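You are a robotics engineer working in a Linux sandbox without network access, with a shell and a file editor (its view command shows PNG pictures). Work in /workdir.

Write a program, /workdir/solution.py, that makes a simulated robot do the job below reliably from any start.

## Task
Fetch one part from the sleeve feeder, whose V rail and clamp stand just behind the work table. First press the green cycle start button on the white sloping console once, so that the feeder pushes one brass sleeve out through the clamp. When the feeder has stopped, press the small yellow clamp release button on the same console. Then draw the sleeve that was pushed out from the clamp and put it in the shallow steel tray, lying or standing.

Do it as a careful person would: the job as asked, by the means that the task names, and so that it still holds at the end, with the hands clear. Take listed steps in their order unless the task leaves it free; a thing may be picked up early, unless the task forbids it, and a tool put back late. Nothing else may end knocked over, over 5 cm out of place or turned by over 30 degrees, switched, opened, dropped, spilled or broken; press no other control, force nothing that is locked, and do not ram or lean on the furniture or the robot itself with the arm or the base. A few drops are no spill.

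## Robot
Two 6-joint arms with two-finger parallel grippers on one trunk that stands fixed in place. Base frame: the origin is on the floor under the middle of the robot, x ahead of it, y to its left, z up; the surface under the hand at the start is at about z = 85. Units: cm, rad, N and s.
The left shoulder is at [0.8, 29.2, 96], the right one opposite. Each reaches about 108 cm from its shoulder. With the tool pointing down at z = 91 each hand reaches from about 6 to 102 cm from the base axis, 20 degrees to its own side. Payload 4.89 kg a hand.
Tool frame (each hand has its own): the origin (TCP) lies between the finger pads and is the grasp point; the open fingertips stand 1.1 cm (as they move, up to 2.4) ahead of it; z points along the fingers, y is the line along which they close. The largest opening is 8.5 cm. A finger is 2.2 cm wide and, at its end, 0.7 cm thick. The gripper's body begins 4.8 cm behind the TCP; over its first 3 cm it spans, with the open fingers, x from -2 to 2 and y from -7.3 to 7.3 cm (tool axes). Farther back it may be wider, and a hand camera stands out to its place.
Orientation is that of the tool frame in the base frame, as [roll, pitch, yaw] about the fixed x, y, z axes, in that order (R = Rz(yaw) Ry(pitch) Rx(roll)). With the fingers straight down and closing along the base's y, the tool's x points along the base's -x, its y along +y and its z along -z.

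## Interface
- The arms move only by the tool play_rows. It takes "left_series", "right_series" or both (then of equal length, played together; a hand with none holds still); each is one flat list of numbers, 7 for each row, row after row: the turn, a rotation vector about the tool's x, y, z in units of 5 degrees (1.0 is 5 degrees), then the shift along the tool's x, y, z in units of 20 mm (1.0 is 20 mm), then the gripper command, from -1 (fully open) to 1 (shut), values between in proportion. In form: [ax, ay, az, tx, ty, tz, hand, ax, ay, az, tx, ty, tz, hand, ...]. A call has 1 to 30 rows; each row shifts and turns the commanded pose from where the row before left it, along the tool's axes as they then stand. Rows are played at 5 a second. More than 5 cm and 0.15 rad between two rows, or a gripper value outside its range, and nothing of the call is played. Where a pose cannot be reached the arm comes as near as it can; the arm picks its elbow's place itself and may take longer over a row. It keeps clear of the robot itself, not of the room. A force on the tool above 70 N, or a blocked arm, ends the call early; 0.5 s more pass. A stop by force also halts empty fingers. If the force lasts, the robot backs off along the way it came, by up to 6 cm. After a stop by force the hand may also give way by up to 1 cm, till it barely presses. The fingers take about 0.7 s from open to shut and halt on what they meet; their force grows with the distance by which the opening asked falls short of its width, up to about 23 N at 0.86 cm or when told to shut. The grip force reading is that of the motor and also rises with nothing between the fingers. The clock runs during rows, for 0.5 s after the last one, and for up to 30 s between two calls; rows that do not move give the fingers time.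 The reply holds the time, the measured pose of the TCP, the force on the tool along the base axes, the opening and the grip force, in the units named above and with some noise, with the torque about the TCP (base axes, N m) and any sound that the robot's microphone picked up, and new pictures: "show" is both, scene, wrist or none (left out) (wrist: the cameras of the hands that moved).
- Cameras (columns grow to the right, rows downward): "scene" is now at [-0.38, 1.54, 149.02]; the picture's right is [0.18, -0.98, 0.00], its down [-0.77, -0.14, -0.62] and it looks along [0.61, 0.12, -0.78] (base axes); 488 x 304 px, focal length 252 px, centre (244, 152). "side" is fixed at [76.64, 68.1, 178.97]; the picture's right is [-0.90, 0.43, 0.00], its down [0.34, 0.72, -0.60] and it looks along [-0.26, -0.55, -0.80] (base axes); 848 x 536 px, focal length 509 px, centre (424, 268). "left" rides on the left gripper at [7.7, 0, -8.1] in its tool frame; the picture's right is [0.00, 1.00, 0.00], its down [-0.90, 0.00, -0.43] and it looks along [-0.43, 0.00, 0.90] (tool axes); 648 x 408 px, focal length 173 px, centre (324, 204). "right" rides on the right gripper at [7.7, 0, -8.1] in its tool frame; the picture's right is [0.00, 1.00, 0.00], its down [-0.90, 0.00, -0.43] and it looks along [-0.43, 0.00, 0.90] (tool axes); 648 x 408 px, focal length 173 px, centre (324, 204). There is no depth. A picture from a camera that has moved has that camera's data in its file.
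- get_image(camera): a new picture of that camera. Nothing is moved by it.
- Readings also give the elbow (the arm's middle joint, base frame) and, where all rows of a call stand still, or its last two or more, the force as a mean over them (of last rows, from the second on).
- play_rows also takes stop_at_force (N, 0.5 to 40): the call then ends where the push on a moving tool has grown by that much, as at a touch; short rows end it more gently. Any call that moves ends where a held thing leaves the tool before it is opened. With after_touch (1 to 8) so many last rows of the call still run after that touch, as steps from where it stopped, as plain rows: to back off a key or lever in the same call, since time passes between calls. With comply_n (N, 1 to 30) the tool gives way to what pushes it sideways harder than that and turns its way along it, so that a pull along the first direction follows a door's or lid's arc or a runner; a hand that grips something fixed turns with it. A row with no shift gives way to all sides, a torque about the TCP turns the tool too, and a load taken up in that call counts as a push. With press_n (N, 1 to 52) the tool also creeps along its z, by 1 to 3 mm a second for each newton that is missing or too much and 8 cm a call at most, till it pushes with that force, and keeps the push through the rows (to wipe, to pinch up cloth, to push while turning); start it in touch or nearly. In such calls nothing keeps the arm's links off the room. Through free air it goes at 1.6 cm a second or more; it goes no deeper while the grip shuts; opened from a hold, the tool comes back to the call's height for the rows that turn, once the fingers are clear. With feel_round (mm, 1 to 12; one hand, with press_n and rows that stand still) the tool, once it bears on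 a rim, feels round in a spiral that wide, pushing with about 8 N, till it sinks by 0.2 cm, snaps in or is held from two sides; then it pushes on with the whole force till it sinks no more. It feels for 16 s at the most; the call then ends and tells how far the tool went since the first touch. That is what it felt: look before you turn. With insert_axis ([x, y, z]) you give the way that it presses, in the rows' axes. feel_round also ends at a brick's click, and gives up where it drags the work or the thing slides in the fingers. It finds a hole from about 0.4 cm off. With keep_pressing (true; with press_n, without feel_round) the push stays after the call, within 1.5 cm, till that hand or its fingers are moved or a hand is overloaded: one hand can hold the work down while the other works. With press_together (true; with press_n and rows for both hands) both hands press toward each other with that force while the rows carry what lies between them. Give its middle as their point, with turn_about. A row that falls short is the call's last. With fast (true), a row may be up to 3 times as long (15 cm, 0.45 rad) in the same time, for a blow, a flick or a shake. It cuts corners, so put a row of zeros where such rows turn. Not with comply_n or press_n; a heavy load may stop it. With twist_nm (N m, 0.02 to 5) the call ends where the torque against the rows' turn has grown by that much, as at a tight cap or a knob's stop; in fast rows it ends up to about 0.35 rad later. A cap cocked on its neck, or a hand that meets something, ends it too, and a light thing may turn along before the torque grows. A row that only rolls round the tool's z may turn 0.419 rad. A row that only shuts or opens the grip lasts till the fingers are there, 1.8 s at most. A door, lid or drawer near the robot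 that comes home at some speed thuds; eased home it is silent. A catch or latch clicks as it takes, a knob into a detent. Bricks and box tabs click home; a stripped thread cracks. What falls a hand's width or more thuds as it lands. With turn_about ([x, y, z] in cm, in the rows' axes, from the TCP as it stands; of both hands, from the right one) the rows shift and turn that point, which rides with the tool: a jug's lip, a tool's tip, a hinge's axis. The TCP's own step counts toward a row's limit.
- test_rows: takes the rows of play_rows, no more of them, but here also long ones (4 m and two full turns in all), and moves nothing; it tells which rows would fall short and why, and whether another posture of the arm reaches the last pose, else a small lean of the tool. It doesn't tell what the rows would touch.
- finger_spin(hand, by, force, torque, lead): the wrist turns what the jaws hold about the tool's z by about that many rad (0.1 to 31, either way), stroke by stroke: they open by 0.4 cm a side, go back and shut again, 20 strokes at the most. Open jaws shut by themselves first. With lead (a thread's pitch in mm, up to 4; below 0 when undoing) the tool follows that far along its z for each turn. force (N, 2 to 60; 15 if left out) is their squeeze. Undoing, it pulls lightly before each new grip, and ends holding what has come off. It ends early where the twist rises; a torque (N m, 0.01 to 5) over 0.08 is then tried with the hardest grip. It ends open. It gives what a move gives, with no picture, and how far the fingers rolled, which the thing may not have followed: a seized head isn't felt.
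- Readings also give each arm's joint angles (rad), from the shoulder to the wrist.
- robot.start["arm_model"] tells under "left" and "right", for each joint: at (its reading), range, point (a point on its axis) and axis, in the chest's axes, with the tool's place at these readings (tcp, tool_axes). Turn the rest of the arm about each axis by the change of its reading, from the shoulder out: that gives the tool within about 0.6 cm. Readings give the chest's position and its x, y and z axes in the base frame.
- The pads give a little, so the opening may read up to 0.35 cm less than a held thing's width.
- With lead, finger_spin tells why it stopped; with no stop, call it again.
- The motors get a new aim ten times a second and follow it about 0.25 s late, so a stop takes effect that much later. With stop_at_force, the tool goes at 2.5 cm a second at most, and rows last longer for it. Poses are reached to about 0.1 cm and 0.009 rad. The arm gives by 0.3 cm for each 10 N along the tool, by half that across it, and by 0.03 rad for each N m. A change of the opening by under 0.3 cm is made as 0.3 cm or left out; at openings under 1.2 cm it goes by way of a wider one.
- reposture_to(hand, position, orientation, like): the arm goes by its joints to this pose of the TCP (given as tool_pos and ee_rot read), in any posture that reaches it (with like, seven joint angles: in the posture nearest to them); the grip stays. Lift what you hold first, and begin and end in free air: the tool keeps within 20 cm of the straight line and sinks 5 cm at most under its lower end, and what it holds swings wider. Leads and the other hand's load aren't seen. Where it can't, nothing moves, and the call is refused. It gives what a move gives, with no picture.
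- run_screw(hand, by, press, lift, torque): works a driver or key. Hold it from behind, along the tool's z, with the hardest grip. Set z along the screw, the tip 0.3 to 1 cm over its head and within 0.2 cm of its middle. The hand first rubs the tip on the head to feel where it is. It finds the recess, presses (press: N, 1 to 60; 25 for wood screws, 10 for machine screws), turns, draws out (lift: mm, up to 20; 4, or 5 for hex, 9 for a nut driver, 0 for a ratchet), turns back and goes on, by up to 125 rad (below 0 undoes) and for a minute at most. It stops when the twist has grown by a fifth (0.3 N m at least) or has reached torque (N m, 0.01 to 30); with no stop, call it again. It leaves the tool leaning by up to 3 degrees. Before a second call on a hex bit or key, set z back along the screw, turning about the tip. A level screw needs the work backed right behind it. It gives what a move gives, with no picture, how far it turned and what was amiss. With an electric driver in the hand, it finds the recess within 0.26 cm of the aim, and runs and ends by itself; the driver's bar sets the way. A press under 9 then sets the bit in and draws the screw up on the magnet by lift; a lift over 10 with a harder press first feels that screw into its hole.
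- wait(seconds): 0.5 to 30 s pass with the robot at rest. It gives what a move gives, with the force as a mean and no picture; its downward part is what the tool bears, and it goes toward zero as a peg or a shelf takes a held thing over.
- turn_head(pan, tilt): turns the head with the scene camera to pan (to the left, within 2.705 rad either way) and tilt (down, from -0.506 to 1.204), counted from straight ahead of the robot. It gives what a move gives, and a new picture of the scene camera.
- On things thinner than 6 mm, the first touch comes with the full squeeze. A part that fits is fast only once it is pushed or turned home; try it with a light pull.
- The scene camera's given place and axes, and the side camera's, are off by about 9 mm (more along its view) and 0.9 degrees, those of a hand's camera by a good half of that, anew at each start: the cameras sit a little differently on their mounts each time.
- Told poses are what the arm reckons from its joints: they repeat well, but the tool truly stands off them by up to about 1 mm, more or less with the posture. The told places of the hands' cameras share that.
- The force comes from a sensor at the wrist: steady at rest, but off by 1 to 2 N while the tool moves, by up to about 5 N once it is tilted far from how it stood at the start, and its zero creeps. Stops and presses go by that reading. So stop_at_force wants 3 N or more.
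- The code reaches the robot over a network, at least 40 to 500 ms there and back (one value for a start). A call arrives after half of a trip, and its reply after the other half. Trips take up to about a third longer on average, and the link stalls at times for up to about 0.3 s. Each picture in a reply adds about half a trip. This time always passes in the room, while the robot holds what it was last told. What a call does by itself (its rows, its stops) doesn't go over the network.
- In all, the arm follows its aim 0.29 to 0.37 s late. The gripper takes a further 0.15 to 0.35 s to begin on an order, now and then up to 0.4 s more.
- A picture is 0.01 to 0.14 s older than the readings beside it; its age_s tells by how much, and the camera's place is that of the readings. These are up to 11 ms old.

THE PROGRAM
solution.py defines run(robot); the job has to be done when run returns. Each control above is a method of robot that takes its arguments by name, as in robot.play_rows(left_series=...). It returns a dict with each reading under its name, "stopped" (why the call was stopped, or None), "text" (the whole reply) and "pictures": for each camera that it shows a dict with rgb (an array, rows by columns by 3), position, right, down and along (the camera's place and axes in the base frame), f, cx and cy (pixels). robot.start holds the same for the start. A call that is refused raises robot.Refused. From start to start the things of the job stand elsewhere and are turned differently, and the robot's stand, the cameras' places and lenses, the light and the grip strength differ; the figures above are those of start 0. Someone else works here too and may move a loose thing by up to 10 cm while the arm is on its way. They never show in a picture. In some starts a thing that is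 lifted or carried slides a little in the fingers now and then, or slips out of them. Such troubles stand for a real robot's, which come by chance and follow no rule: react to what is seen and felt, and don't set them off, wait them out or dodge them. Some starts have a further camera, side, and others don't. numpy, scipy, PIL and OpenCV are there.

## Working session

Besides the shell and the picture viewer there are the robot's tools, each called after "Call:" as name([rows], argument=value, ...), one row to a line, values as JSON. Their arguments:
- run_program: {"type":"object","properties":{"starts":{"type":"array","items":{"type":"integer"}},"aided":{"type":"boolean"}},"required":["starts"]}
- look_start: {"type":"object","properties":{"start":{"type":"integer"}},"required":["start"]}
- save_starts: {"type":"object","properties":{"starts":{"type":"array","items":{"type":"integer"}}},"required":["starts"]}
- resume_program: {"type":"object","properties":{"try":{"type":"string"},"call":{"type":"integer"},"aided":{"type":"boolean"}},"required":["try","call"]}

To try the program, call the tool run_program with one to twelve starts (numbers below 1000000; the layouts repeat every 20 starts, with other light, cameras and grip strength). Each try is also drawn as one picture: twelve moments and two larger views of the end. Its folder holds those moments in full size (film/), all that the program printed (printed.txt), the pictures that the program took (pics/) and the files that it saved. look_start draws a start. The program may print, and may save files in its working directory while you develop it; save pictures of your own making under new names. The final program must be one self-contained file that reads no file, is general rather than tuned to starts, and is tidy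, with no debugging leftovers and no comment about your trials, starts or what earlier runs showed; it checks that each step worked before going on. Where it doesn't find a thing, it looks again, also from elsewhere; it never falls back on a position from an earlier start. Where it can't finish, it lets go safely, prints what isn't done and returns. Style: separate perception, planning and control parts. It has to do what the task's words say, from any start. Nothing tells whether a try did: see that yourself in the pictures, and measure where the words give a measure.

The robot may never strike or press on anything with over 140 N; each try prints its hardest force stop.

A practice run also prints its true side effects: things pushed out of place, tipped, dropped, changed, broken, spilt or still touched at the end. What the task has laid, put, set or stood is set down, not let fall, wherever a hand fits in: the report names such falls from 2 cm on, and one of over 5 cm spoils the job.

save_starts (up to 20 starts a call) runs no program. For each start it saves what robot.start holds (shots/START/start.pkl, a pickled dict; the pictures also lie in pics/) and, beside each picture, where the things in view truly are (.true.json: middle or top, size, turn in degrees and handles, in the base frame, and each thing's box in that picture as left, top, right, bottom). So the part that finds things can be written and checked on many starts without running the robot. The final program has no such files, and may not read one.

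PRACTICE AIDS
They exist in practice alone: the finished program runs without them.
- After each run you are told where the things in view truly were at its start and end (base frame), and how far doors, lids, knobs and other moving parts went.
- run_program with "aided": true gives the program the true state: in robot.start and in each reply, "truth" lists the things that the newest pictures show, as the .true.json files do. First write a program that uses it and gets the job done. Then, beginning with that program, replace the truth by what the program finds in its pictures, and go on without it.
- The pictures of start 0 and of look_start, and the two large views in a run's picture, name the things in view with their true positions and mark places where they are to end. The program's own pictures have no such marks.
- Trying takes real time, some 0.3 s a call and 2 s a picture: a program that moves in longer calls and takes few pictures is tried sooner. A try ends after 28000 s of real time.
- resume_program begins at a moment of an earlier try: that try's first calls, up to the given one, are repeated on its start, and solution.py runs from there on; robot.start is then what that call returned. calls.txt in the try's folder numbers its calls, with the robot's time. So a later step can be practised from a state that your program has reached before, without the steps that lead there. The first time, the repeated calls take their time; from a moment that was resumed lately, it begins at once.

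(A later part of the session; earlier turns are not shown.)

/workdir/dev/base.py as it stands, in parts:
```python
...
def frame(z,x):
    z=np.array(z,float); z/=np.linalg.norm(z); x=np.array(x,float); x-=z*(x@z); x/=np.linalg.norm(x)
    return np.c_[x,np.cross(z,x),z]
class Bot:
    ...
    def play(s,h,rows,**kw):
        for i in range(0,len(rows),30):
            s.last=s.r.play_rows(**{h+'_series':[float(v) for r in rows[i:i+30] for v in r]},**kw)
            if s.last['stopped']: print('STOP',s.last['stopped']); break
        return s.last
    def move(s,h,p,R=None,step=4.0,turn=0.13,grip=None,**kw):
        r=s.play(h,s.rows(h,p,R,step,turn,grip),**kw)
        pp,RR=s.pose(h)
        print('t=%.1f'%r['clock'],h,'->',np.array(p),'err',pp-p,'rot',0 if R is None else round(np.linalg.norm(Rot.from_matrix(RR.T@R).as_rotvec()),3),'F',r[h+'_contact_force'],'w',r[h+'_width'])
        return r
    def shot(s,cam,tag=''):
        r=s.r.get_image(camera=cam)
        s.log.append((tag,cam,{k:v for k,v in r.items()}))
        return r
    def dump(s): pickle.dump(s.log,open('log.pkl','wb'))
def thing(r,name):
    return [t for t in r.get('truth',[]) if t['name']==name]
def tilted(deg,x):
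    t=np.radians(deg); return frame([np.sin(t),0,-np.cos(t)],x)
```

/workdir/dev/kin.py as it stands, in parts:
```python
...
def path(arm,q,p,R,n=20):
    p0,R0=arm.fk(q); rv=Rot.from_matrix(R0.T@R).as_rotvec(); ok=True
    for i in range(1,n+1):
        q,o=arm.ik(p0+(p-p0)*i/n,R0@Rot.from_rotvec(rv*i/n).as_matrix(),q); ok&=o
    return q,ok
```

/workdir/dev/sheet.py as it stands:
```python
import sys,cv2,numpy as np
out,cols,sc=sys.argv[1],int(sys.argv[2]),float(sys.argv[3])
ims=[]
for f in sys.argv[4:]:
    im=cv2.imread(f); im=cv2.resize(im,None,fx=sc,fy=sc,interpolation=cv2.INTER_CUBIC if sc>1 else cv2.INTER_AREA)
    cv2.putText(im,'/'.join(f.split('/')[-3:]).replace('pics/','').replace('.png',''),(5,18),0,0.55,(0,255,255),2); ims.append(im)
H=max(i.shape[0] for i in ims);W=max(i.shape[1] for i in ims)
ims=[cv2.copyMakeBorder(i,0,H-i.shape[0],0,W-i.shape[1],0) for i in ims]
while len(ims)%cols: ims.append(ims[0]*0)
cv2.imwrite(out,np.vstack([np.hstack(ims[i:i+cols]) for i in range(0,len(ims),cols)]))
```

Call:
run_program(starts=[9], aided=true)

```text
start 9: the program ran to its end; ended at 76 s after 53 calls; force stops 0; side effects: none; picture: runs/003_start9/film.png
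truly, at the start (base frame, cm): cycle start button middle [82.5, 8.2, 95.8], slid to -0.0 (shut 0.0, open 0.4); clamp release button middle [82.5, -7.0, 95.8], slid to -0.0 (shut 0.0, open 0.4); brass sleeve middle [93.5, 43.3, 104.8], turned -180.0 degrees; blank tray top [36.8, 32.7, 85.4], turned 28.0 degrees; turned brass sleeve middle [57.0, 23.0, 88.3], turned 20.0 degrees; gauge plunger middle [61.0, -36.0, 105.2], slid to -0.0 (shut 0.0, open 5.2); steel tray middle [36.8, 32.7, 86.1], turned 28.0 degrees
truly, at the end (base frame, cm): cycle start button middle [82.5, 8.2, 95.8], slid to -0.0 (shut 0.0, open 0.4); clamp release button middle [82.5, -7.0, 95.8], slid to -0.0 (shut 0.0, open 0.4); brass sleeve middle [93.5, 36.4, 104.8], turned -180.0 degrees; blank tray top [36.8, 32.7, 85.4], turned 28.0 degrees; clamp pad middle [93.1, 41.1, 109.2], slid to -0.0 (shut 0.0, open 0.8); brass sleeve middle [93.5, 43.1, 104.8], turned -179.0 degrees; brass sleeve middle [93.5, 49.8, 104.8], turned 0.0 degrees; blue-ringed brass sleeve middle [75.0, 31.5, 88.2], turned -121.0 degrees; plug gauge middle [81.0, 18.0, 92.4], turned -80.0 degrees; gauge plunger middle [61.0, -36.0, 105.2], slid to -0.0 (shut 0.0, open 5.2); sanding block middle [77.5, 48.0, 86.5], turned -85.0 degrees; turned brass sleeve middle [64.4, 35.0, 88.9], turned -27.0 degrees; brass sleeve middle [93.5, 56.5, 104.8], turned 0.0 degrees; turned brass sleeve middle [68.5, 22.0, 88.3], turned 67.0 degrees; turned brass sleeve middle [64.4, 50.0, 88.9], turned -74.0 degrees; slide back button middle [77.0, 8.2, 92.2], slid to -0.0 (shut 0.0, open 0.4)
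truly, parts that move: cycle start button slides from 0 (shut) to 4 (open) mm: -0 at the start, -0 to 2.7 on the way, -0 at the end; clamp release button slides from 0 (shut) to 4 (open) mm: -0 at the start, -0 to 3 on the way, -0 at the end; gauge plunger slides from 0 (shut) to 52 (open) mm: -0 at the start, -0 to -0 on the way, -0 at the end; clamp pad slides from 0 (shut) to 8 (open) mm: 0 at the start, 0 to 3.5 on the way, -0 at the end; transfer slide slides from 0 (shut) to 110 (open) mm: 110 at the start, 109.9 to 110 on the way, 109.9 at the end; slide back button slides from 0 (shut) to 4 (open) mm: -0 at the start, -0 to -0 on the way, -0 at the end; clamp button slides from 0 (shut) to 4 (open) mm: -0 at the start, -0 to -0 on the way, -0 at the end; slide out button slides from 0 (shut) to 4 (open) mm: -0 at the start, -0 to -0 on the way, -0 at the end
brass sleeve', [93.5, 43.1, 104.8], None)]
28.5 []
[('brass sleeve', [93.5, 36.4, 104.8], None), ('clamp pad', [93.1, 41.1, 108.8], 0.35), ('chain switch', [87.9, -14.9, 99.8], -0.0), ('brass sleeve', [93.5, 43.1, 104.8], None)]
31.4 []
[('brass sleeve', [93.5, 36.4, 104.8], None), ('clamp pad', [93.1, 41.1, 108.8], 0.35), ('chain switch', [87.9, -14.9, 99.8], -0.0), ('brass sleeve', [93.5, 43.1, 104.8], None)]
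33.7 []
[('brass sleeve', [93.5, 36.4, 104.8], None), ('clamp pad', [93.1, 41.1, 108.8], 0.35), ('chain switch', [87.9, -14.9, 99.8], -0.0), ('brass sleeve', [93.5, 43.1, 104.8], None)]
36.0 []
[('brass sleeve', [93.5, 36.4, 104.8], None), ('clamp pad', [93.1, 41.1, 108.8], 0.35), ('chain switch', [87.9, -14.9, 99.8], -0.0), ('brass sleeve', [93.5, 43.1, 104.8], None)]
38.9 []
t=41.1 right -> [ 78.96  -7.   101.35] err [-0.03  0.03  0.05] rot 0.001 F [-0.7, 0.9, 0.6] w 0.0
STOP stopped in row 12 (right hand): the force on the tool changed by as much as was asked; the commanded pose now lies on the row's line, as far along as the tool got
t=44.6 right -> [81.93 -7.   96.72] err [-0.83  0.09  1.33] rot 0.001 F [-2.4, 0.6, 3.4] w 0.0
['heard: click']
t=46.2 right -> [ 77.87   1.   103.03] err [ 0.09 -0.02 -0.17] rot 0.009 F [-0.2, 1.2, 0.3] w 0.0
[]
[('brass sleeve', [93.5, 36.4, 104.8], None), ('clamp pad', [93.1, 41.1, 109.2], -0.0), ('chain switch', [87.9, -14.9, 99.8], -0.0), ('brass sleeve', [93.5, 43.1, 104.8], None)]
50.9 []
[('brass sleeve', [93.5, 36.4, 104.8], None), ('clamp pad', [93.1, 41.1, 109.2], -0.0), ('chain switch', [87.9, -14.9, 99.8], -0.0), ('brass sleeve', [93.5, 43.1, 104.8], None)]
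55.4 []
[('brass sleeve', [93.5, 36.4, 104.8], None), ('clamp pad', [93.1, 41.1, 109.2], -0.0), ('chain switch', [87.9, -14.9, 99.8], -0.0), ('brass sleeve', [93.5, 43.1, 104.8], None)]
59.9 []
t=63.7 right -> [ 55 -25 125] err [-0.02 -0.07 -0.08] rot 0.008 F [-0.2, 0.3, -0.2] w 0.0
t=65.4 left -> [ 83.67  34.6  111.68] err [-0.06  0.03 -0.02] rot 0.005 F [-0.6, 2.3, -1.6] w 8.5
t=67.5 left -> [ 88.59  34.6  108.24] err [0.04 0.   0.05] rot 0.002 F [0.2, 2.2, -2.1] w 8.5
t=69.6 left -> [ 83.67  34.6  111.68] err [-0.02 -0.01 -0.09] rot 0.004 F [0.4, 1.8, -2.4] w 8.5
t=71.6 left -> [ 81.68  34.6  106.88] err [0.03 0.01 0.07] rot 0.004 F [0.4, 2.8, -3.2] w 8.5
t=73.7 left -> [ 87.59  34.6  105.84] err [-0.05  0.01  0.01] rot 0.006 F [-0.1, 3.3, -3.1] w 8.5
t=75.8 left -> [ 81.68  34.6  106.88] err [ 0.05 -0.03 -0.07] rot 0.002 F [1.2, 2.9, -3.9] w 8.5
```

```bash
cd /workdir; head -24 runs/003_start9/printed.txt | cut -c1-260; ls runs/003_start9 runs/003_start9/pics | grep -v json | tr '\n' ' '
```

```text
t=3.9 left -> [ 77.5  39.3 118.8] err [ 0.   -0.03 -0.06] rot 0.006 F [-0.1, 2.3, -2.3] w 8.5
t=8.3 right -> [ 78.96   8.2  101.35] err [-0.05  0.01  0.04] rot 0.004 F [-0.5, 0.5, 0.3] w 0.0
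STOP stopped in row 12 (right hand): the force on the tool changed by as much as was asked; the commanded pose now lies on the row's line, as far along as the tool got
t=11.6 right -> [81.93  8.2  96.72] err [-0.82  0.09  1.34] rot 0.006 F [-3.3, 0.5, 2.8] w 0.0
['heard: click']
[('brass sleeve', [93.5, 36.4, 104.8], None), ('clamp pad', [93.1, 41.1, 108.8], 0.35), ('brass sleeve', [93.5, 43.1, 104.8], None), ('brass sleeve', [93.5, 49.8, 104.8], None)]
t=13.9 right -> [ 77.87   2.2  103.03] err [ 0.02 -0.08 -0.14] rot 0.001 F [-0.2, 0.7, 0.5] w 0.0
[]
[('brass sleeve', [93.5, 36.4, 104.8], None), ('clamp pad', [93.1, 41.1, 108.8], 0.35), ('chain switch', [87.9, -14.9, 99.8], -0.0), ('brass sleeve', [93.5, 43.1, 104.8], None)]
16.9 []
[('brass sleeve', [93.5, 36.4, 104.8], None), ('clamp pad', [93.1, 41.1, 108.8], 0.35), ('chain switch', [87.9, -14.9, 99.8], -0.0), ('brass sleeve', [93.5, 43.1, 104.8], None)]
19.0 []
[('brass sleeve', [93.5, 36.4, 104.8], None), ('clamp pad', [93.1, 41.1, 108.8], 0.35), ('chain switch', [87.9, -14.9, 99.8], -0.0), ('brass sleeve', [93.5, 43.1, 104.8], None)]
21.2 []
[('brass sleeve', [93.5, 36.4, 104.8], None), ('clamp pad', [93.1, 41.1, 108.8], 0.35), ('chain switch', [87.9, -14.9, 99.8], -0.0), ('brass sleeve', [93.5, 43.1, 104.8], None)]
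24.0 []
[('brass sleeve', [93.5, 36.4, 104.8], None), ('clamp pad', [93.1, 41.1, 108.8], 0.35), ('chain switch', [87.9, -14.9, 99.8], -0.0), ('brass sleeve', [93.5, 43.1, 104.8], None)]
26.2 []
[('brass sleeve', [93.5, 36.4, 104.8], None), ('clamp pad', [93.1, 41.1, 108.8], 0.35), ('chain switch', [87.9, -14.9, 99.8], -0.0), ('brass sleeve', [93.5, 43.1, 104.8], None)]
28.5 []
[('brass sleeve', [93.5, 36.4, 104.8], None), ('clamp pad', [93.1, 41.1, 108.8], 0.35), ('chain switch', [87.9, -14.9, 99.8], -0.0), ('brass sleeve', [93.5, 43.1, 104.8], None)]
31.4 []
[('brass sleeve', [93.5, 36.4, 104.8], None), ('clamp pad', [93.1, 41.1, 108.8], 0.35), ('chain switch', [87.9, -14.9, 99.8], -0.0), ('brass sleeve', [93.5, 43.1, 104.8], None)]
33.7 []
runs/003_start9: calls.txt film film.png log.pkl pics printed.txt solution.py  runs/003_start9/pics: 000_left.png 000_right.png 000_scene.png 000_side.png 002_left.png 006_left.png 009_left.png 010_right.png 012_left.png 015_left.png 017_left.png 018_right.png 020_left.png 023_left.png 025_left.png 026_right.png 029_left.png 031_left.png 034_left.png 035_right.png 037_side.png 043_left.png 045_left.png 048_left.png 051_right.png 055_left.png 057_left.png 061_left.png 063_left.png 065_side.png 
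```

```bash
cd /workdir; P=runs/003_start9/pics; cat runs/003_start9/calls.txt | head -12; python3 dev/sheet.py dev/s.png 3 1 $P/002_left.png $P/006_left.png $P/009_left.png $P/012_left.png $P/034_left.png $P/043_left.png $P/010_right.png $P/035_right.png $P/051_right.png;  python3 dev/sheet.py dev/s2.png 2 1.5 $P/055_left.png $P/057_left.png $P/061_left.png $P/063_left.png
```

```text
1 3.9 s play_rows
2 4.4 s get_image
3 8.3 s play_rows
4 11.6 s play_rows
5 12.0 s get_image
6 13.9 s play_rows
7 14.4 s get_image
8 15.1 s get_image
9 16.9 s wait
10 17.3 s get_image
11 19.0 s wait
12 19.4 s get_image
```

View /workdir/dev/s.png

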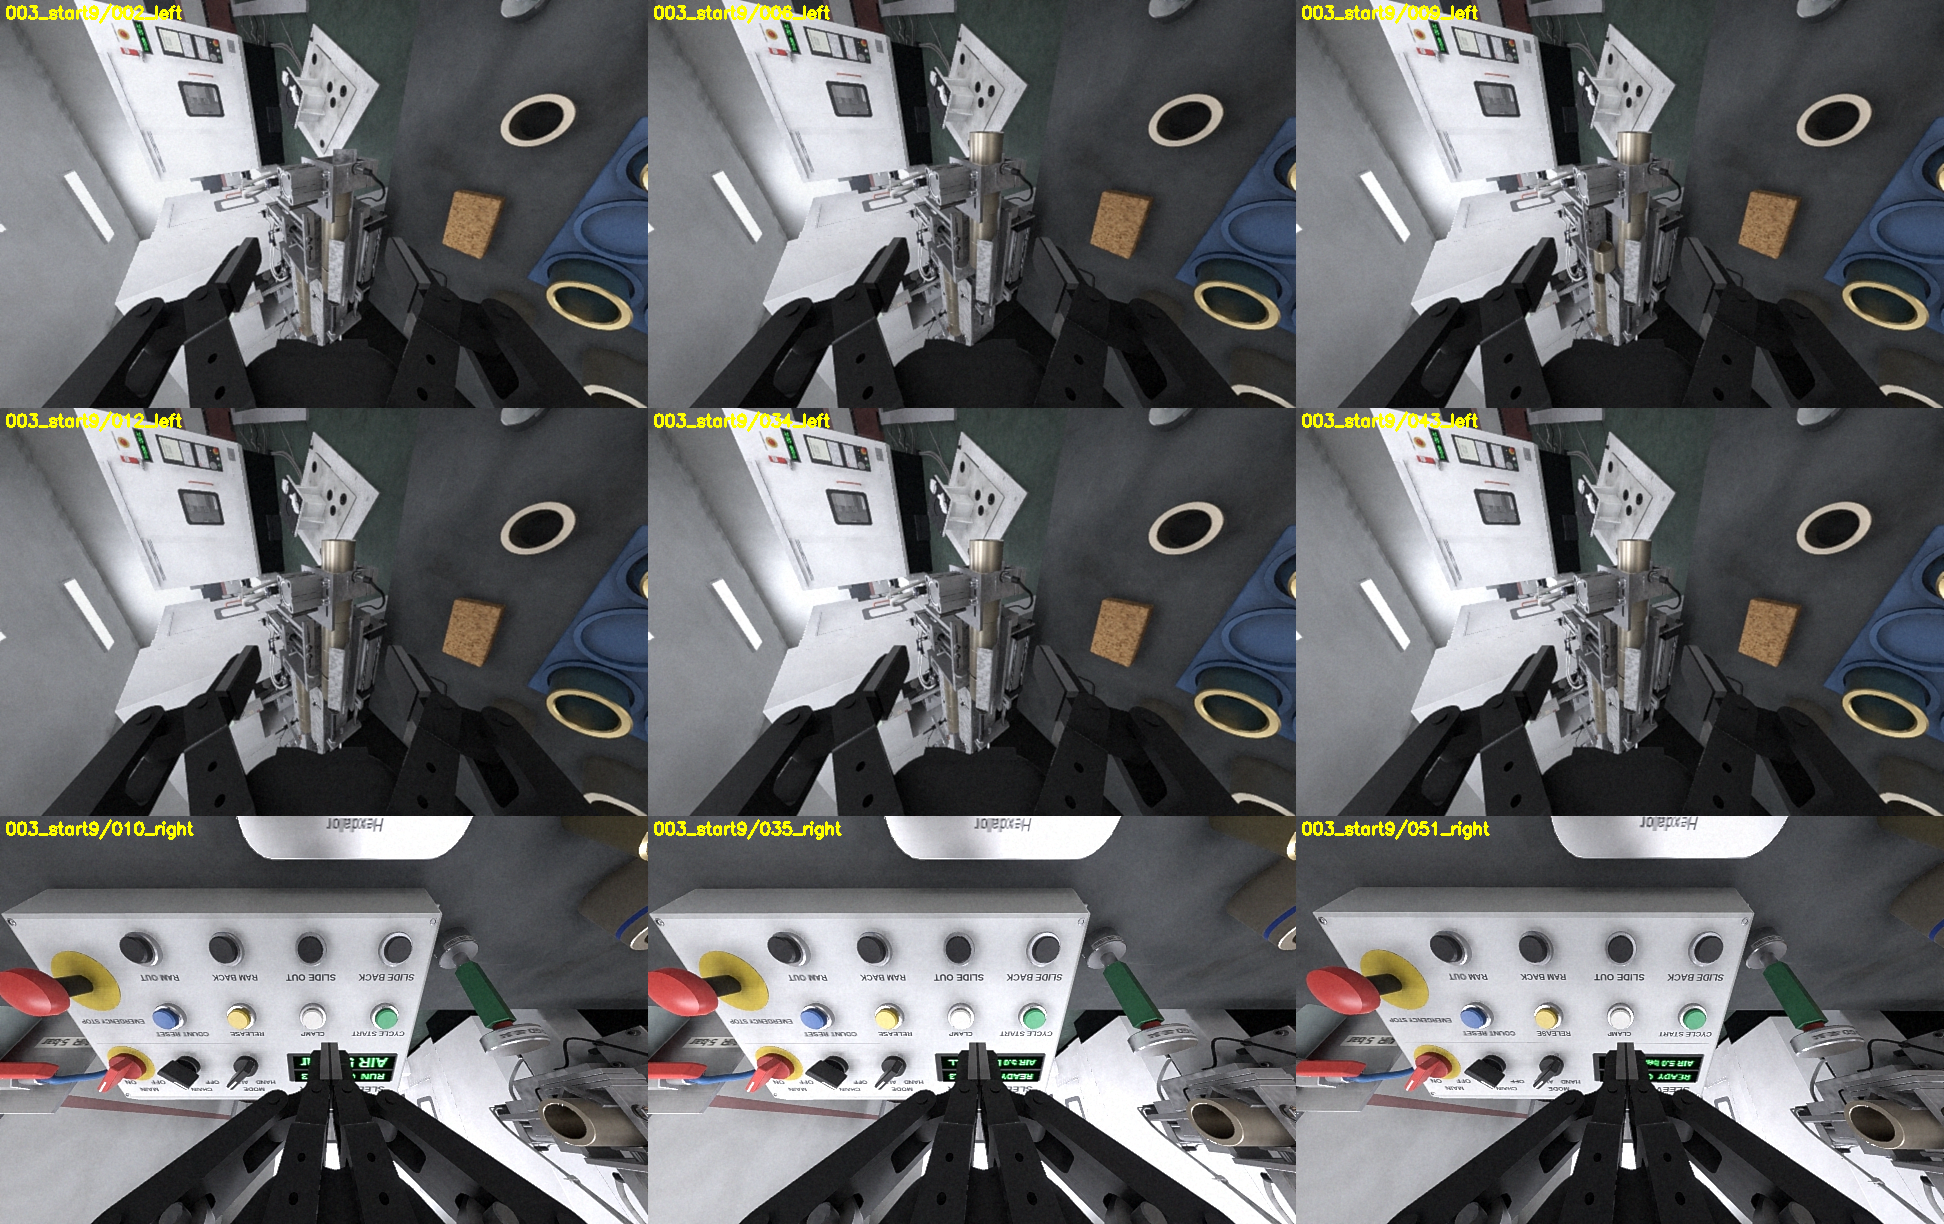

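View /workdir/dev/s2.png

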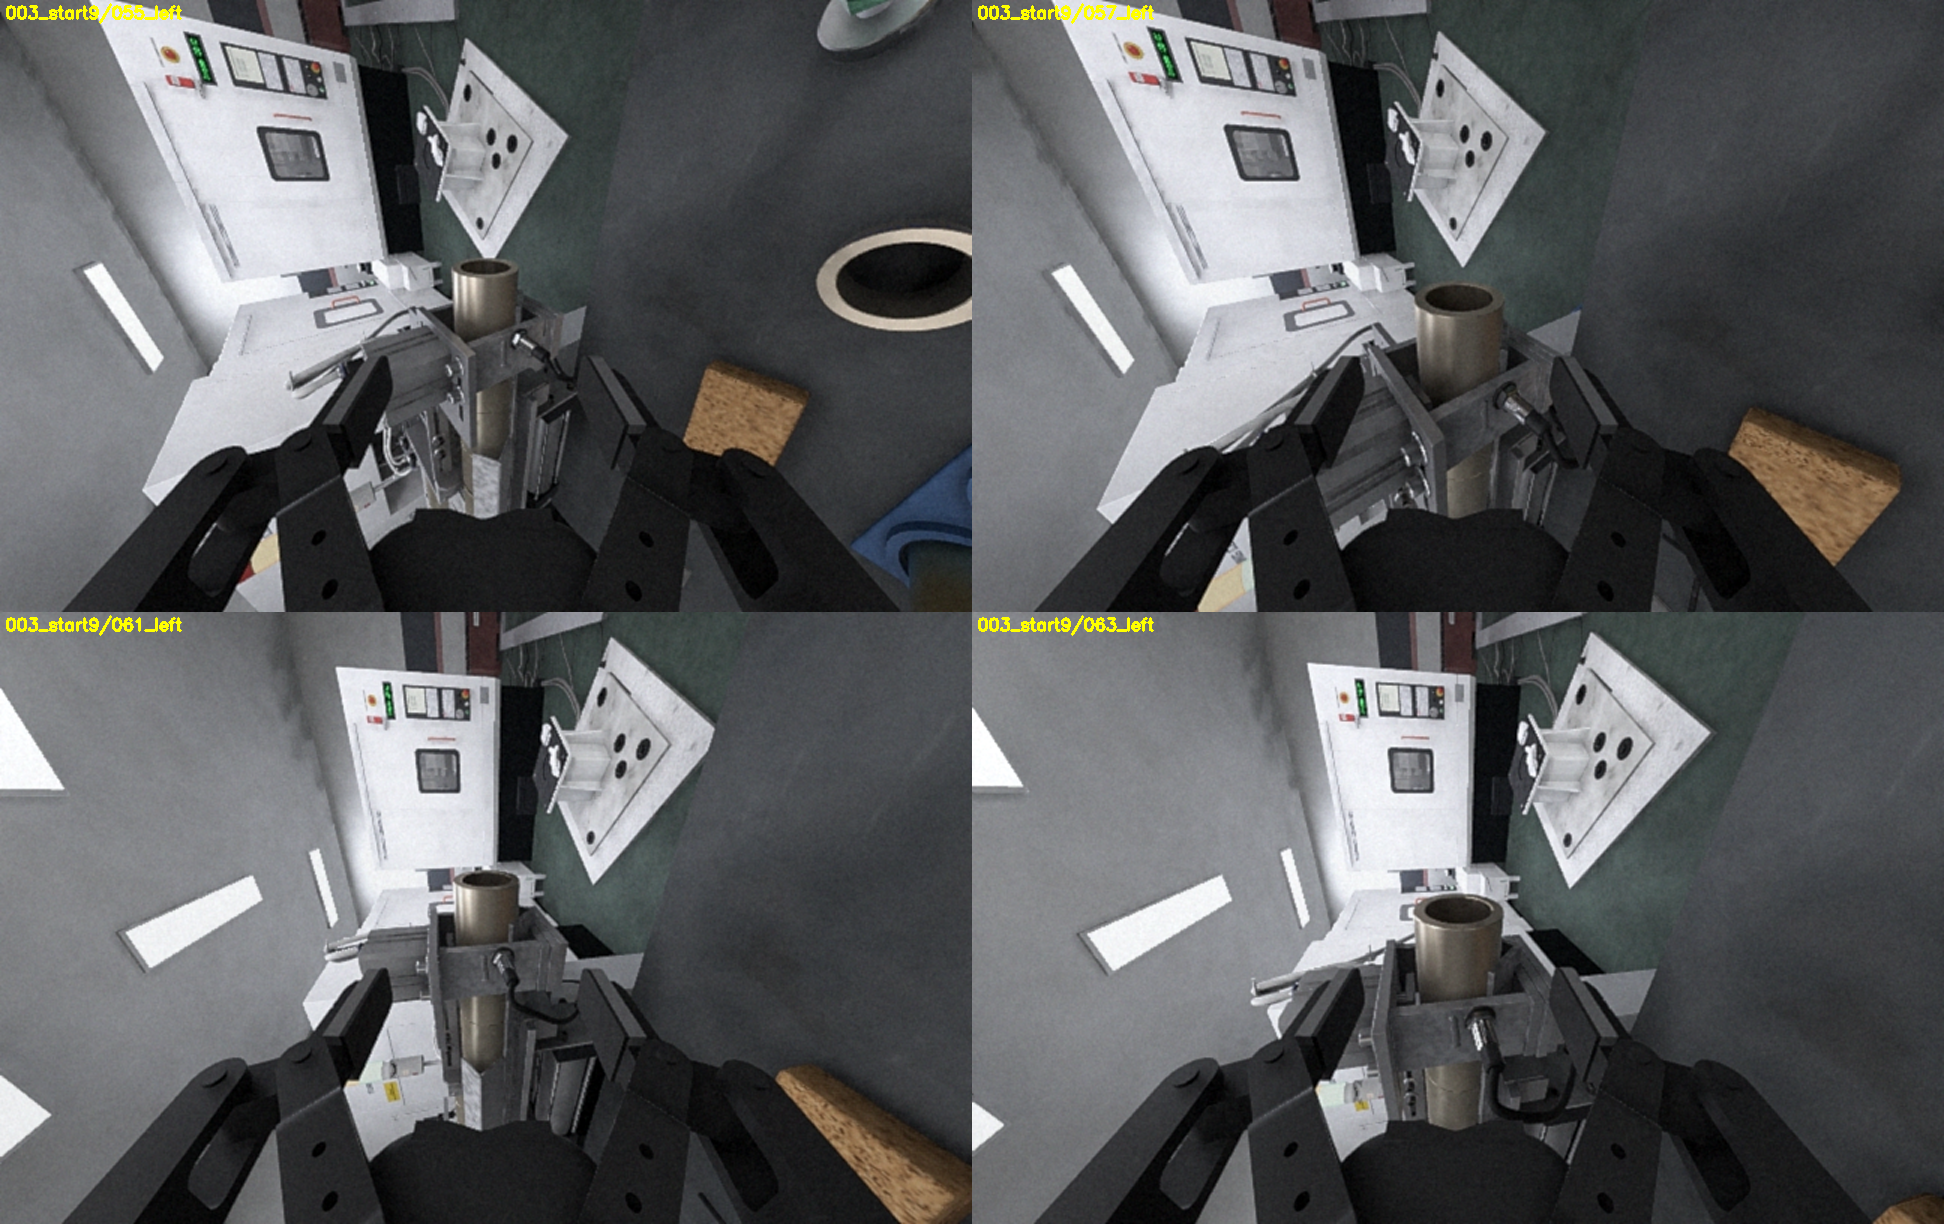

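```bash
cd /workdir; cat > dev/v.py <<'E'
import pickle,numpy as np,cv2
def proj(p,X):
    d=np.asarray(X,float)-p['position']; z=d@p['along']
    return np.stack([p['cx']+p['f']*(d@p['right'])/z,p['cy']+p['f']*(d@p['down'])/z],-1)
def crop(p,c,h=50,sc=8):
    u,v=proj(p,c); u0,v0=int(u-h),int(v-h)
    im=cv2.copyMakeBorder(p['rgb'][:,:,::-1],200,200,200,200,0)[v0+200:v0+200+2*h,u0+200:u0+200+2*h]
    im=cv2.resize(im,None,fx=sc,fy=sc,interpolation=cv2.INTER_CUBIC)
    return im,(lambda X:((proj(p,X)-[u0,v0])*sc))
def circ(c,r,n=60):
    a=np.linspace(0,2*np.pi,n); return np.array(c)+r*np.c_[np.cos(a),0*a,np.sin(a)]
E
cat > dev/v1.py <<'E'
import sys; sys.path.insert(0,'dev')
from v import *
L=pickle.load(open('runs/003_start9/log.pkl','rb'))
P=[r['pictures'][c] for t,c,r in L if t=='pre']+[L[0][2]['pictures']['left']]+[[r['pictures'][c] for t,c,r in L if c=='right'][-1]]
ims=[]
for p in P:
    im,f=crop(p,[93.5,36.4,104.8],h=52,sc=6)
    im=(255*(im/255.)**0.7).astype(np.uint8)
    for y in (33.05,):
        for q in f(circ([93.5,y,104.8],2.65,30)): cv2.circle(im,tuple(int(x) for x in q),1,(0,0,255),-1)
    for y in range(33,41):
        for dx,dz in((-2.65,0),(-1.9,-1.9)):
            q=f([93.5+dx,y,104.8+dz]); cv2.circle(im,tuple(int(x) for x in q),2,(0,255,0),-1)
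    ims.append(im)
cv2.imwrite('dev/s.png',np.vstack([np.hstack(ims[:3]),np.hstack(ims[3:])]))
E
python3 dev/v1.py
```

```text
(no output)
```

View /workdir/dev/s.png

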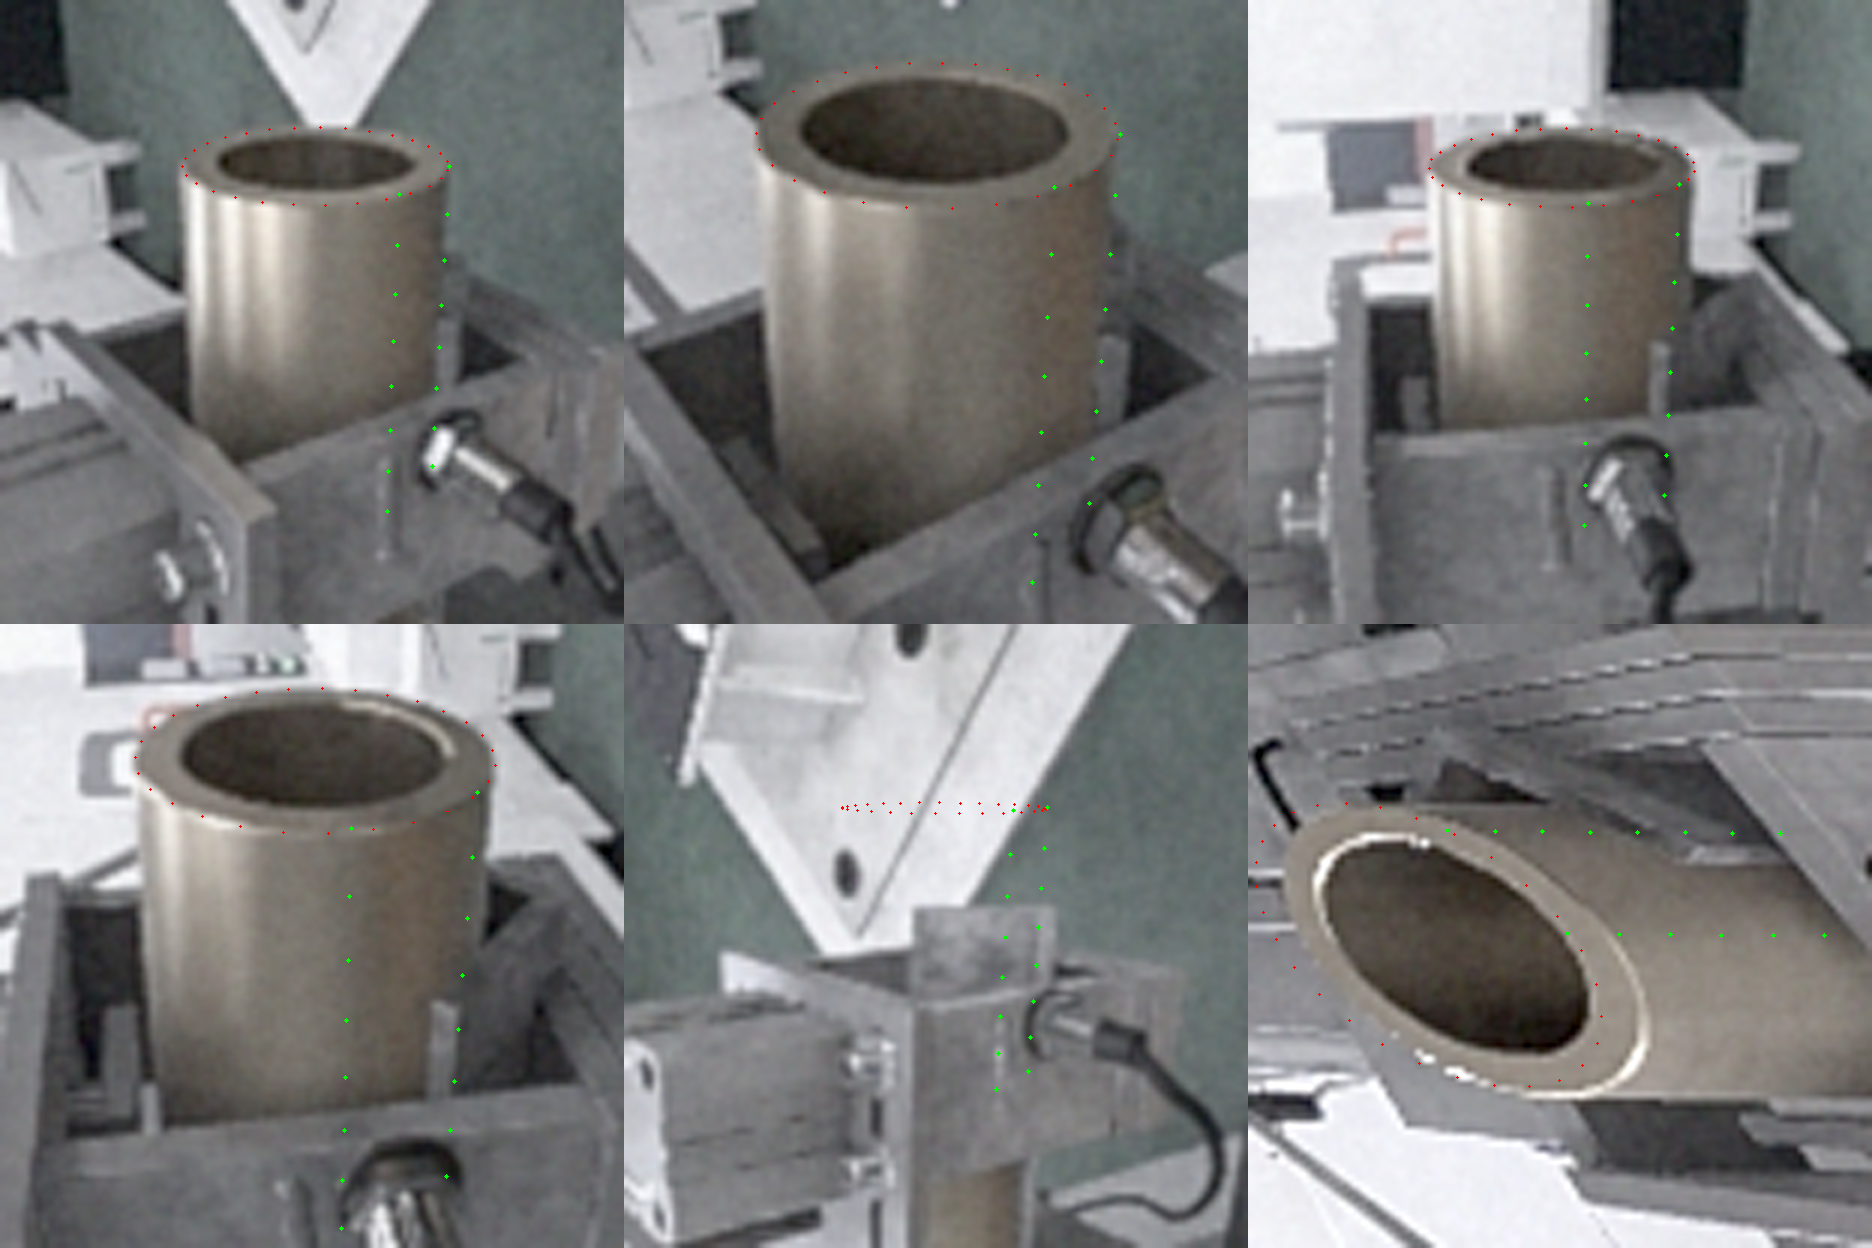

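```bash
cd /workdir; python3 -c "
import cv2,numpy as np,pickle
a=cv2.imread('runs/003_start9/pics/065_side.png')[250:536,200:500]
b=pickle.load(open('shots/1/start.pkl','rb'))['pictures']['side']['rgb'][0:286,450:750,::-1]
im=cv2.resize(np.hstack([a,b]),None,fx=3,fy=3,interpolation=cv2.INTER_CUBIC)
cv2.imwrite('dev/s.png',(255*(im/255.)**0.6).astype(np.uint8))"
cat > dev/e3.py <<'E'
def heard(r): return [l for l in r['text'].split('\n') if 'heard' in l.lower()]
def sl(r): return [(t['centre'],t['yaw'],t['tilt']) for t in r['truth'] if t['name']=='brass sleeve'][:2]
def st(robot,b,tag):
    r=robot.wait(seconds=0.6); b.last=r
    q=b.shot('left',tag)
    print(tag,r['left_tool_pos'],'F',r['left_contact_force'],'T',r['left_torque'],'w',r['left_width'],r['left_grasp_force'],sl(q),heard(r))
def run(robot):
    b=Bot(robot)
    g=np.array(thing(robot.start,'cycle start button')[0]['handles'][0])
    y=np.array(thing(robot.start,'clamp release button')[0]['handles'][0])
    tray=np.array(thing(robot.start,'blank tray')[0]['top'])
    ax=np.array([.54,0,-.84]); ax/=np.linalg.norm(ax)
    S=g+[11.3,35.1,8.5]
    b.move('right',g-ax*5,frame(ax,[-1,0,0]),grip=1.0)
    r=b.move('right',g-ax*0.5,frame(ax,[-1,0,0]),step=0.5,stop_at_force=8); print(heard(r))
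    r=b.move('right',g-ax*8+[0,-13,0],frame(ax,[-1,0,0])); print(heard(r))
    for i in range(8):
        b.shot('right'); r=robot.wait(seconds=0.7); print(r['clock'],heard(r))
    b.move('right',y-ax*5,frame(ax,[-1,0,0]))
    r=b.move('right',y-ax*0.5,frame(ax,[-1,0,0]),step=0.5,stop_at_force=8); print(heard(r))
    r=b.move('right',y-ax*10,frame(ax,[-1,0,0])); print(heard(r))
    b.move('right',[50,-50,130],frame([0,0,-1],[-1,0,0]))
    F=S+[0,-10.25,0]
    R=tilted(60,[0,-1,0])
    T=F+[0,1.1,0]+R[:,2]*0.5
    b.move('left',T-R[:,2]*12,R); st(robot,b,'pre')
    b.move('left',T,R,step=1,stop_at_force=6); st(robot,b,'at'); b.shot('side')
    b.grip['left']=1.0
    b.play('left',[[0]*6+[1.0]]*2); st(robot,b,'shut')
    b.move('left',T+[0,-2,0],R,step=0.5,stop_at_force=15); st(robot,b,'d2')
    b.move('left',T+[0,-6,0.0],R,step=0.5,stop_at_force=15); st(robot,b,'d6'); b.shot('side')
    b.move('left',T+[-12,-6,3],R,step=2); st(robot,b,'back')
    b.move('left',[70,20,110],tilted(30,[0,-1,0]),step=3); st(robot,b,'30')
    R0=tilted(0,[0,-1,0])
    b.move('left',tray+[0,-2,15],R0,step=3); st(robot,b,'down'); b.shot('side')
    robot.wait(seconds=5); st(robot,b,'down')
    b.move('left',tray+[0,-2,0],R0,step=0.5,stop_at_force=6); st(robot,b,'touch'); b.shot('side')
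    b.grip['left']=-1.0
    b.play('left',[[0]*6+[-1.0]]*2); st(robot,b,'open')
    b.move('left',tray+[0,-2,20],R0,step=3); st(robot,b,'up')
    b.dump()
E
cat dev/base.py dev/e3.py > solution.py
```

```text
(no output)
```

View /workdir/dev/s.png

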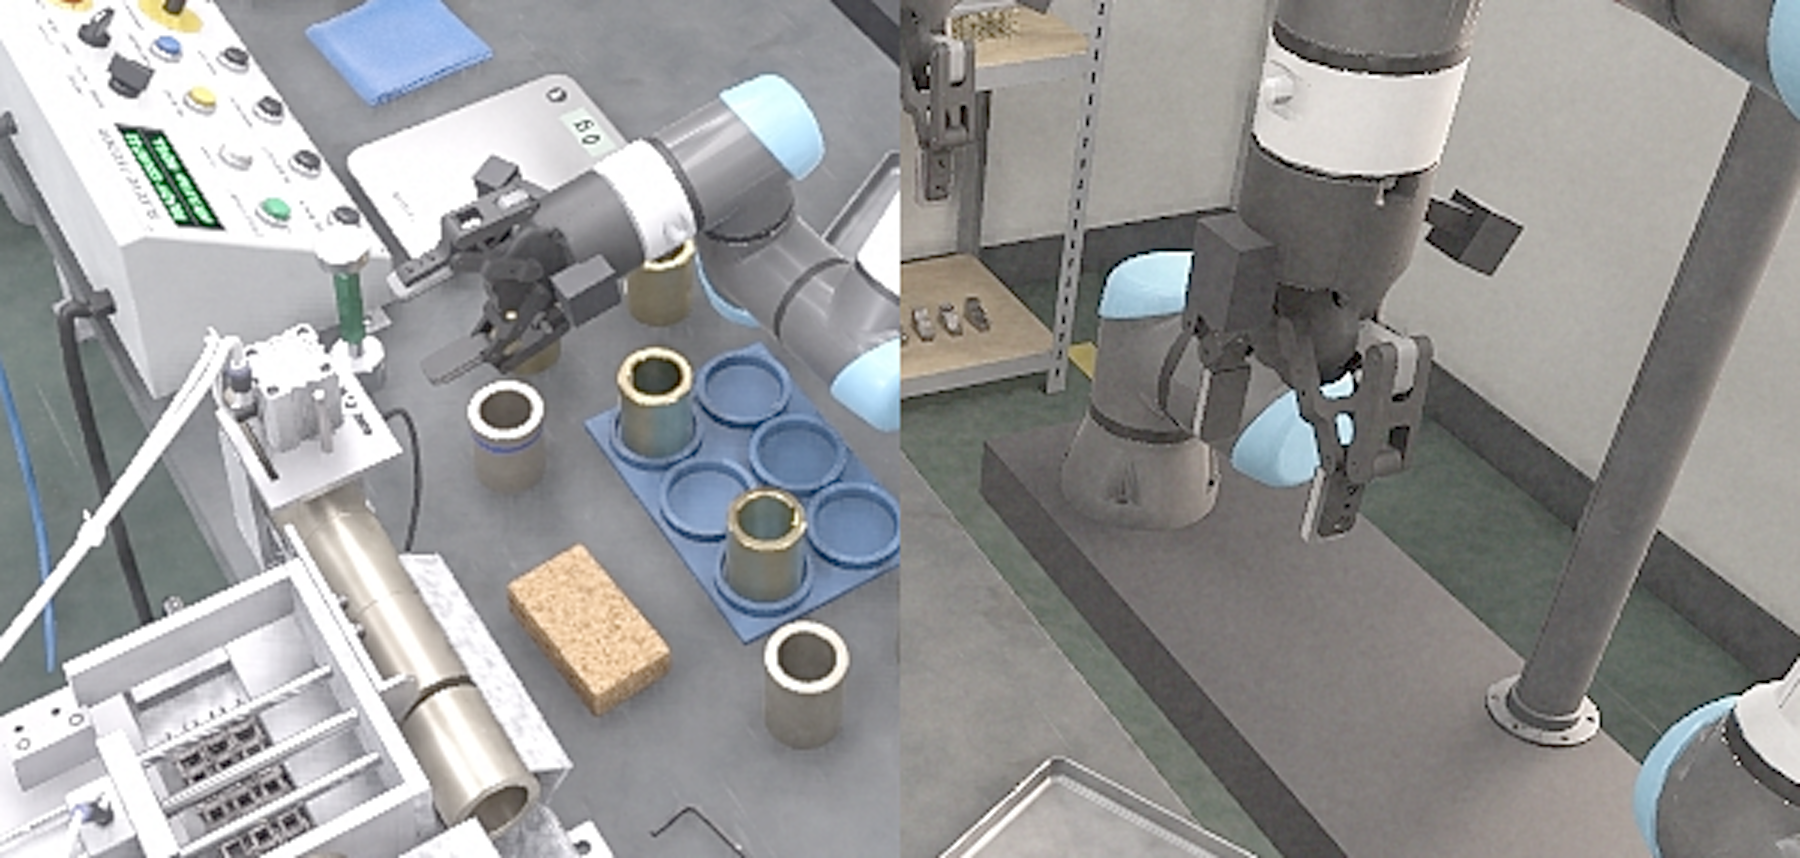

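Call:
run_program(starts=[2], aided=true)

```text
start 2: the program ran to its end; ended at 85 s after 63 calls; force stops 0; side effects: none; picture: runs/004_start2/film.png
truly, at the start (base frame, cm): cycle start button middle [92.5, -1.8, 95.8], slid to -0.0 (shut 0.0, open 0.4); clamp release button middle [92.5, -17.0, 95.8], slid to -0.0 (shut 0.0, open 0.4); brass sleeve middle [103.5, 33.3, 104.8], turned 180.0 degrees; blank tray top [45.6, -17.1, 85.4], turned 178.0 degrees; gauge plunger middle [71.0, -46.0, 105.2], slid to -0.0 (shut 0.0, open 5.2); steel tray middle [45.6, -17.1, 86.1], turned 178.0 degrees; parts scale tare button middle [62.9, -11.5, 86.9], slid to -0.0 (shut 0.0, open 0.2); cleaning cloth middle [71.0, -27.0, 85.3], its own corners [[64.3, -21.1, 85.1], [64.2, -21.7, 85.3], [64.6, -21.6, 85.4], [64.9, -21.2, 85.6]], 27% lying open
truly, at the end (base frame, cm): cycle start button middle [92.5, -1.8, 95.8], slid to -0.0 (shut 0.0, open 0.4); clamp release button middle [92.5, -17.0, 95.8], slid to -0.0 (shut 0.0, open 0.4); brass sleeve middle [45.5, -16.9, 88.1], turned -180.0 degrees; blank tray top [45.6, -17.1, 85.4], turned 178.0 degrees; steel tray middle [45.6, -17.1, 86.1], turned 178.0 degrees; parts scale tare button middle [62.9, -11.5, 86.9], slid to -0.0 (shut 0.0, open 0.2); gauge plunger middle [71.0, -46.0, 105.2], slid to -0.0 (shut 0.0, open 5.2); cleaning cloth middle [71.0, -27.0, 85.3], its own corners [[64.3, -21.1, 85.1], [64.2, -21.7, 85.3], [64.6, -21.6, 85.4], [64.9, -21.2, 85.6]], 27% lying open; parts scale middle [71.5, -6.0, 85.9], turned -90.0 degrees; press lever middle [80.7, -72.6, 114.8], turned to -0.0 degrees (shut 0.0, open 80.0); turned brass sleeve middle [67.0, 13.0, 88.3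], turned 20.0 degrees; ram back button middle [87.0, -17.0, 92.2], slid to -0.0 (shut 0.0, open 0.4); ram out button middle [87.0, -24.6, 92.2], slid to -0.0 (shut 0.0, open 0.4); press ram middle [79.0, -68.0, 103.0], slid to 0.0 (shut 0.0, open 3.6); slide out button middle [87.0, -9.4, 92.2], slid to -0.0 (shut 0.0, open 0.4)
truly, parts that move: cycle start button slides from 0 (shut) to 4 (open) mm: -0 at the start, -0 to 2.9 on the way, -0 at the end; clamp release button slides from 0 (shut) to 4 (open) mm: -0 at the start, -0 to 2.9 on the way, -0 at the end; gauge plunger slides from 0 (shut) to 52 (open) mm: -0 at the start, -0 to -0 on the way, -0 at the end; parts scale tare button slides from 0 (shut) to 2 (open) mm: -0 at the start, -0 to -0 on the way, -0 at the end; slide back button slides from 0 (shut) to 4 (open) mm: -0 at the start, -0 to -0 on the way, -0 at the end; clamp button slides from 0 (shut) to 4 (open) mm: -0 at the start, -0 to -0 on the way, -0 at the end; slide out button slides from 0 (shut) to 4 (open) mm: -0 at the start, -0 to -0 on the way, -0 at the end; ram back button slides from 0 (shut) to 4 (open) mm: -0 at the start, -0 to -0 on the way, -0 at the end
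0.0, 90), ([103.5, 33.1, 104.8], -179.0, 90)] []
t=38.3 left -> [103.93  24.15 104.55] err [-0.01 -0.02  0.02] rot 0.006 F [-1.2, 1.8, 3.8] w 8.52
at [103.92, 24.15, 104.56] F [-1.0, 1.8, 4.0] T [-0.05, 0.48, -0.26] w 8.52 0.1 [([103.5, 26.4, 104.8], 180.0, 90), ([103.5, 33.1, 104.8], -179.0, 90)] []
shut [103.96, 24.13, 104.58] F [-1.5, 1.4, 1.6] T [-0.17, 0.41, -0.25] w 5.36 24.9 [([103.6, 26.4, 104.8], -180.0, 90), ([103.5, 33.1, 104.8], 179.0, 90)] []
t=45.3 left -> [103.93  22.15 104.55] err [-0.04  0.04 -0.01] rot 0.005 F [-1.9, 2.5, 4.3] w 5.36
d2 [103.9, 22.19, 104.55] F [-2.4, 1.6, 4.0] T [-0.16, 0.44, -0.26] w 5.36 24.8 [([103.5, 24.4, 104.8], 180.0, 90), ([103.5, 33.1, 104.8], 179.0, 90)] []
t=49.2 left -> [103.93  18.15 104.55] err [ 0.01 -0.01 -0.09] rot 0.005 F [-1.0, 1.9, 4.1] w 5.36
d6 [103.91, 18.14, 104.47] F [-1.5, 1.7, 3.8] T [-0.17, 0.39, -0.25] w 5.36 24.5 [([103.6, 20.4, 104.8], 180.0, 90), ([103.5, 33.1, 104.8], 179.0, 90)] []
t=53.1 left -> [ 91.93  18.15 107.55] err [-0.1  -0.01  0.04] rot 0.008 F [-1.0, 2.0, -2.1] w 5.36
back [91.84, 18.15, 107.56] F [-1.0, 1.9, -2.1] T [-0.17, 0.42, -0.28] w 5.36 24.9 [([91.5, 20.3, 107.9], -180.0, 90), ([103.5, 33.1, 104.8], 179.0, 90)] []
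t=57.8 left -> [ 70  20 110] err [ 0.1   0.07 -0.07] rot 0.003 F [-1.4, 0.5, -4.4] w 5.32
30 [70.1, 20.07, 109.95] F [-1.4, 0.2, -4.4] T [-0.11, -0.03, -0.06] w 5.32 22.8 [([70.4, 22.2, 109.6], 152.0, 68)] []
t=63.1 left -> [ 45.6 -19.1 100.4] err [-0.1  -0.05 -0.12] rot 0.007 F [-1.0, -0.5, -6.0] w 5.32
down [45.52, -19.12, 100.28] F [-1.1, -0.2, -6.0] T [-0.09, -0.14, -0.01] w 5.32 23.6 [([45.6, -17.0, 99.9], 135.0, 65)] []
down [45.52, -19.12, 100.27] F [-0.8, -0.5, -6.2] T [-0.04, -0.09, -0.01] w 5.32 23.1 [([45.6, -17.0, 99.9], 135.0, 65)] []
STOP stopped in row 24 (left hand): the force on the tool changed by as much as was asked; the commanded pose now lies on the row's line, as far along as the tool got
t=76.8 left -> [ 45.6 -19.1  85.4] err [-0.05 -0.01  4.19] rot 0.004 F [-0.5, 0.1, -5.6] w 5.32
touch [45.56, -19.12, 89.63] F [-0.6, 0.1, -5.7] T [-0.14, -0.09, -0.01] w 5.32 23.0 [([45.6, -17.0, 89.3], 137.0, 67)] []
open [45.46, -19.09, 89.66] F [-0.4, -0.4, -0.3] T [0.04, -0.06, -0.01] w 8.52 0.1 [([45.5, -16.9, 88.1], -180.0, 90)] []
t=83.4 left -> [ 45.6 -19.1 105.4] err [-0.03  0.14 -0.09] rot 0.012 F [-0.2, -1.1, 0.1] w 8.52
up [45.57, -18.96, 105.31] F [-0.3, -0.8, -0.3] T [0.11, -0.04, -0.01] w 8.52 0.1 [([45.5, -16.9, 88.1], -180.0, 90)] []
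```

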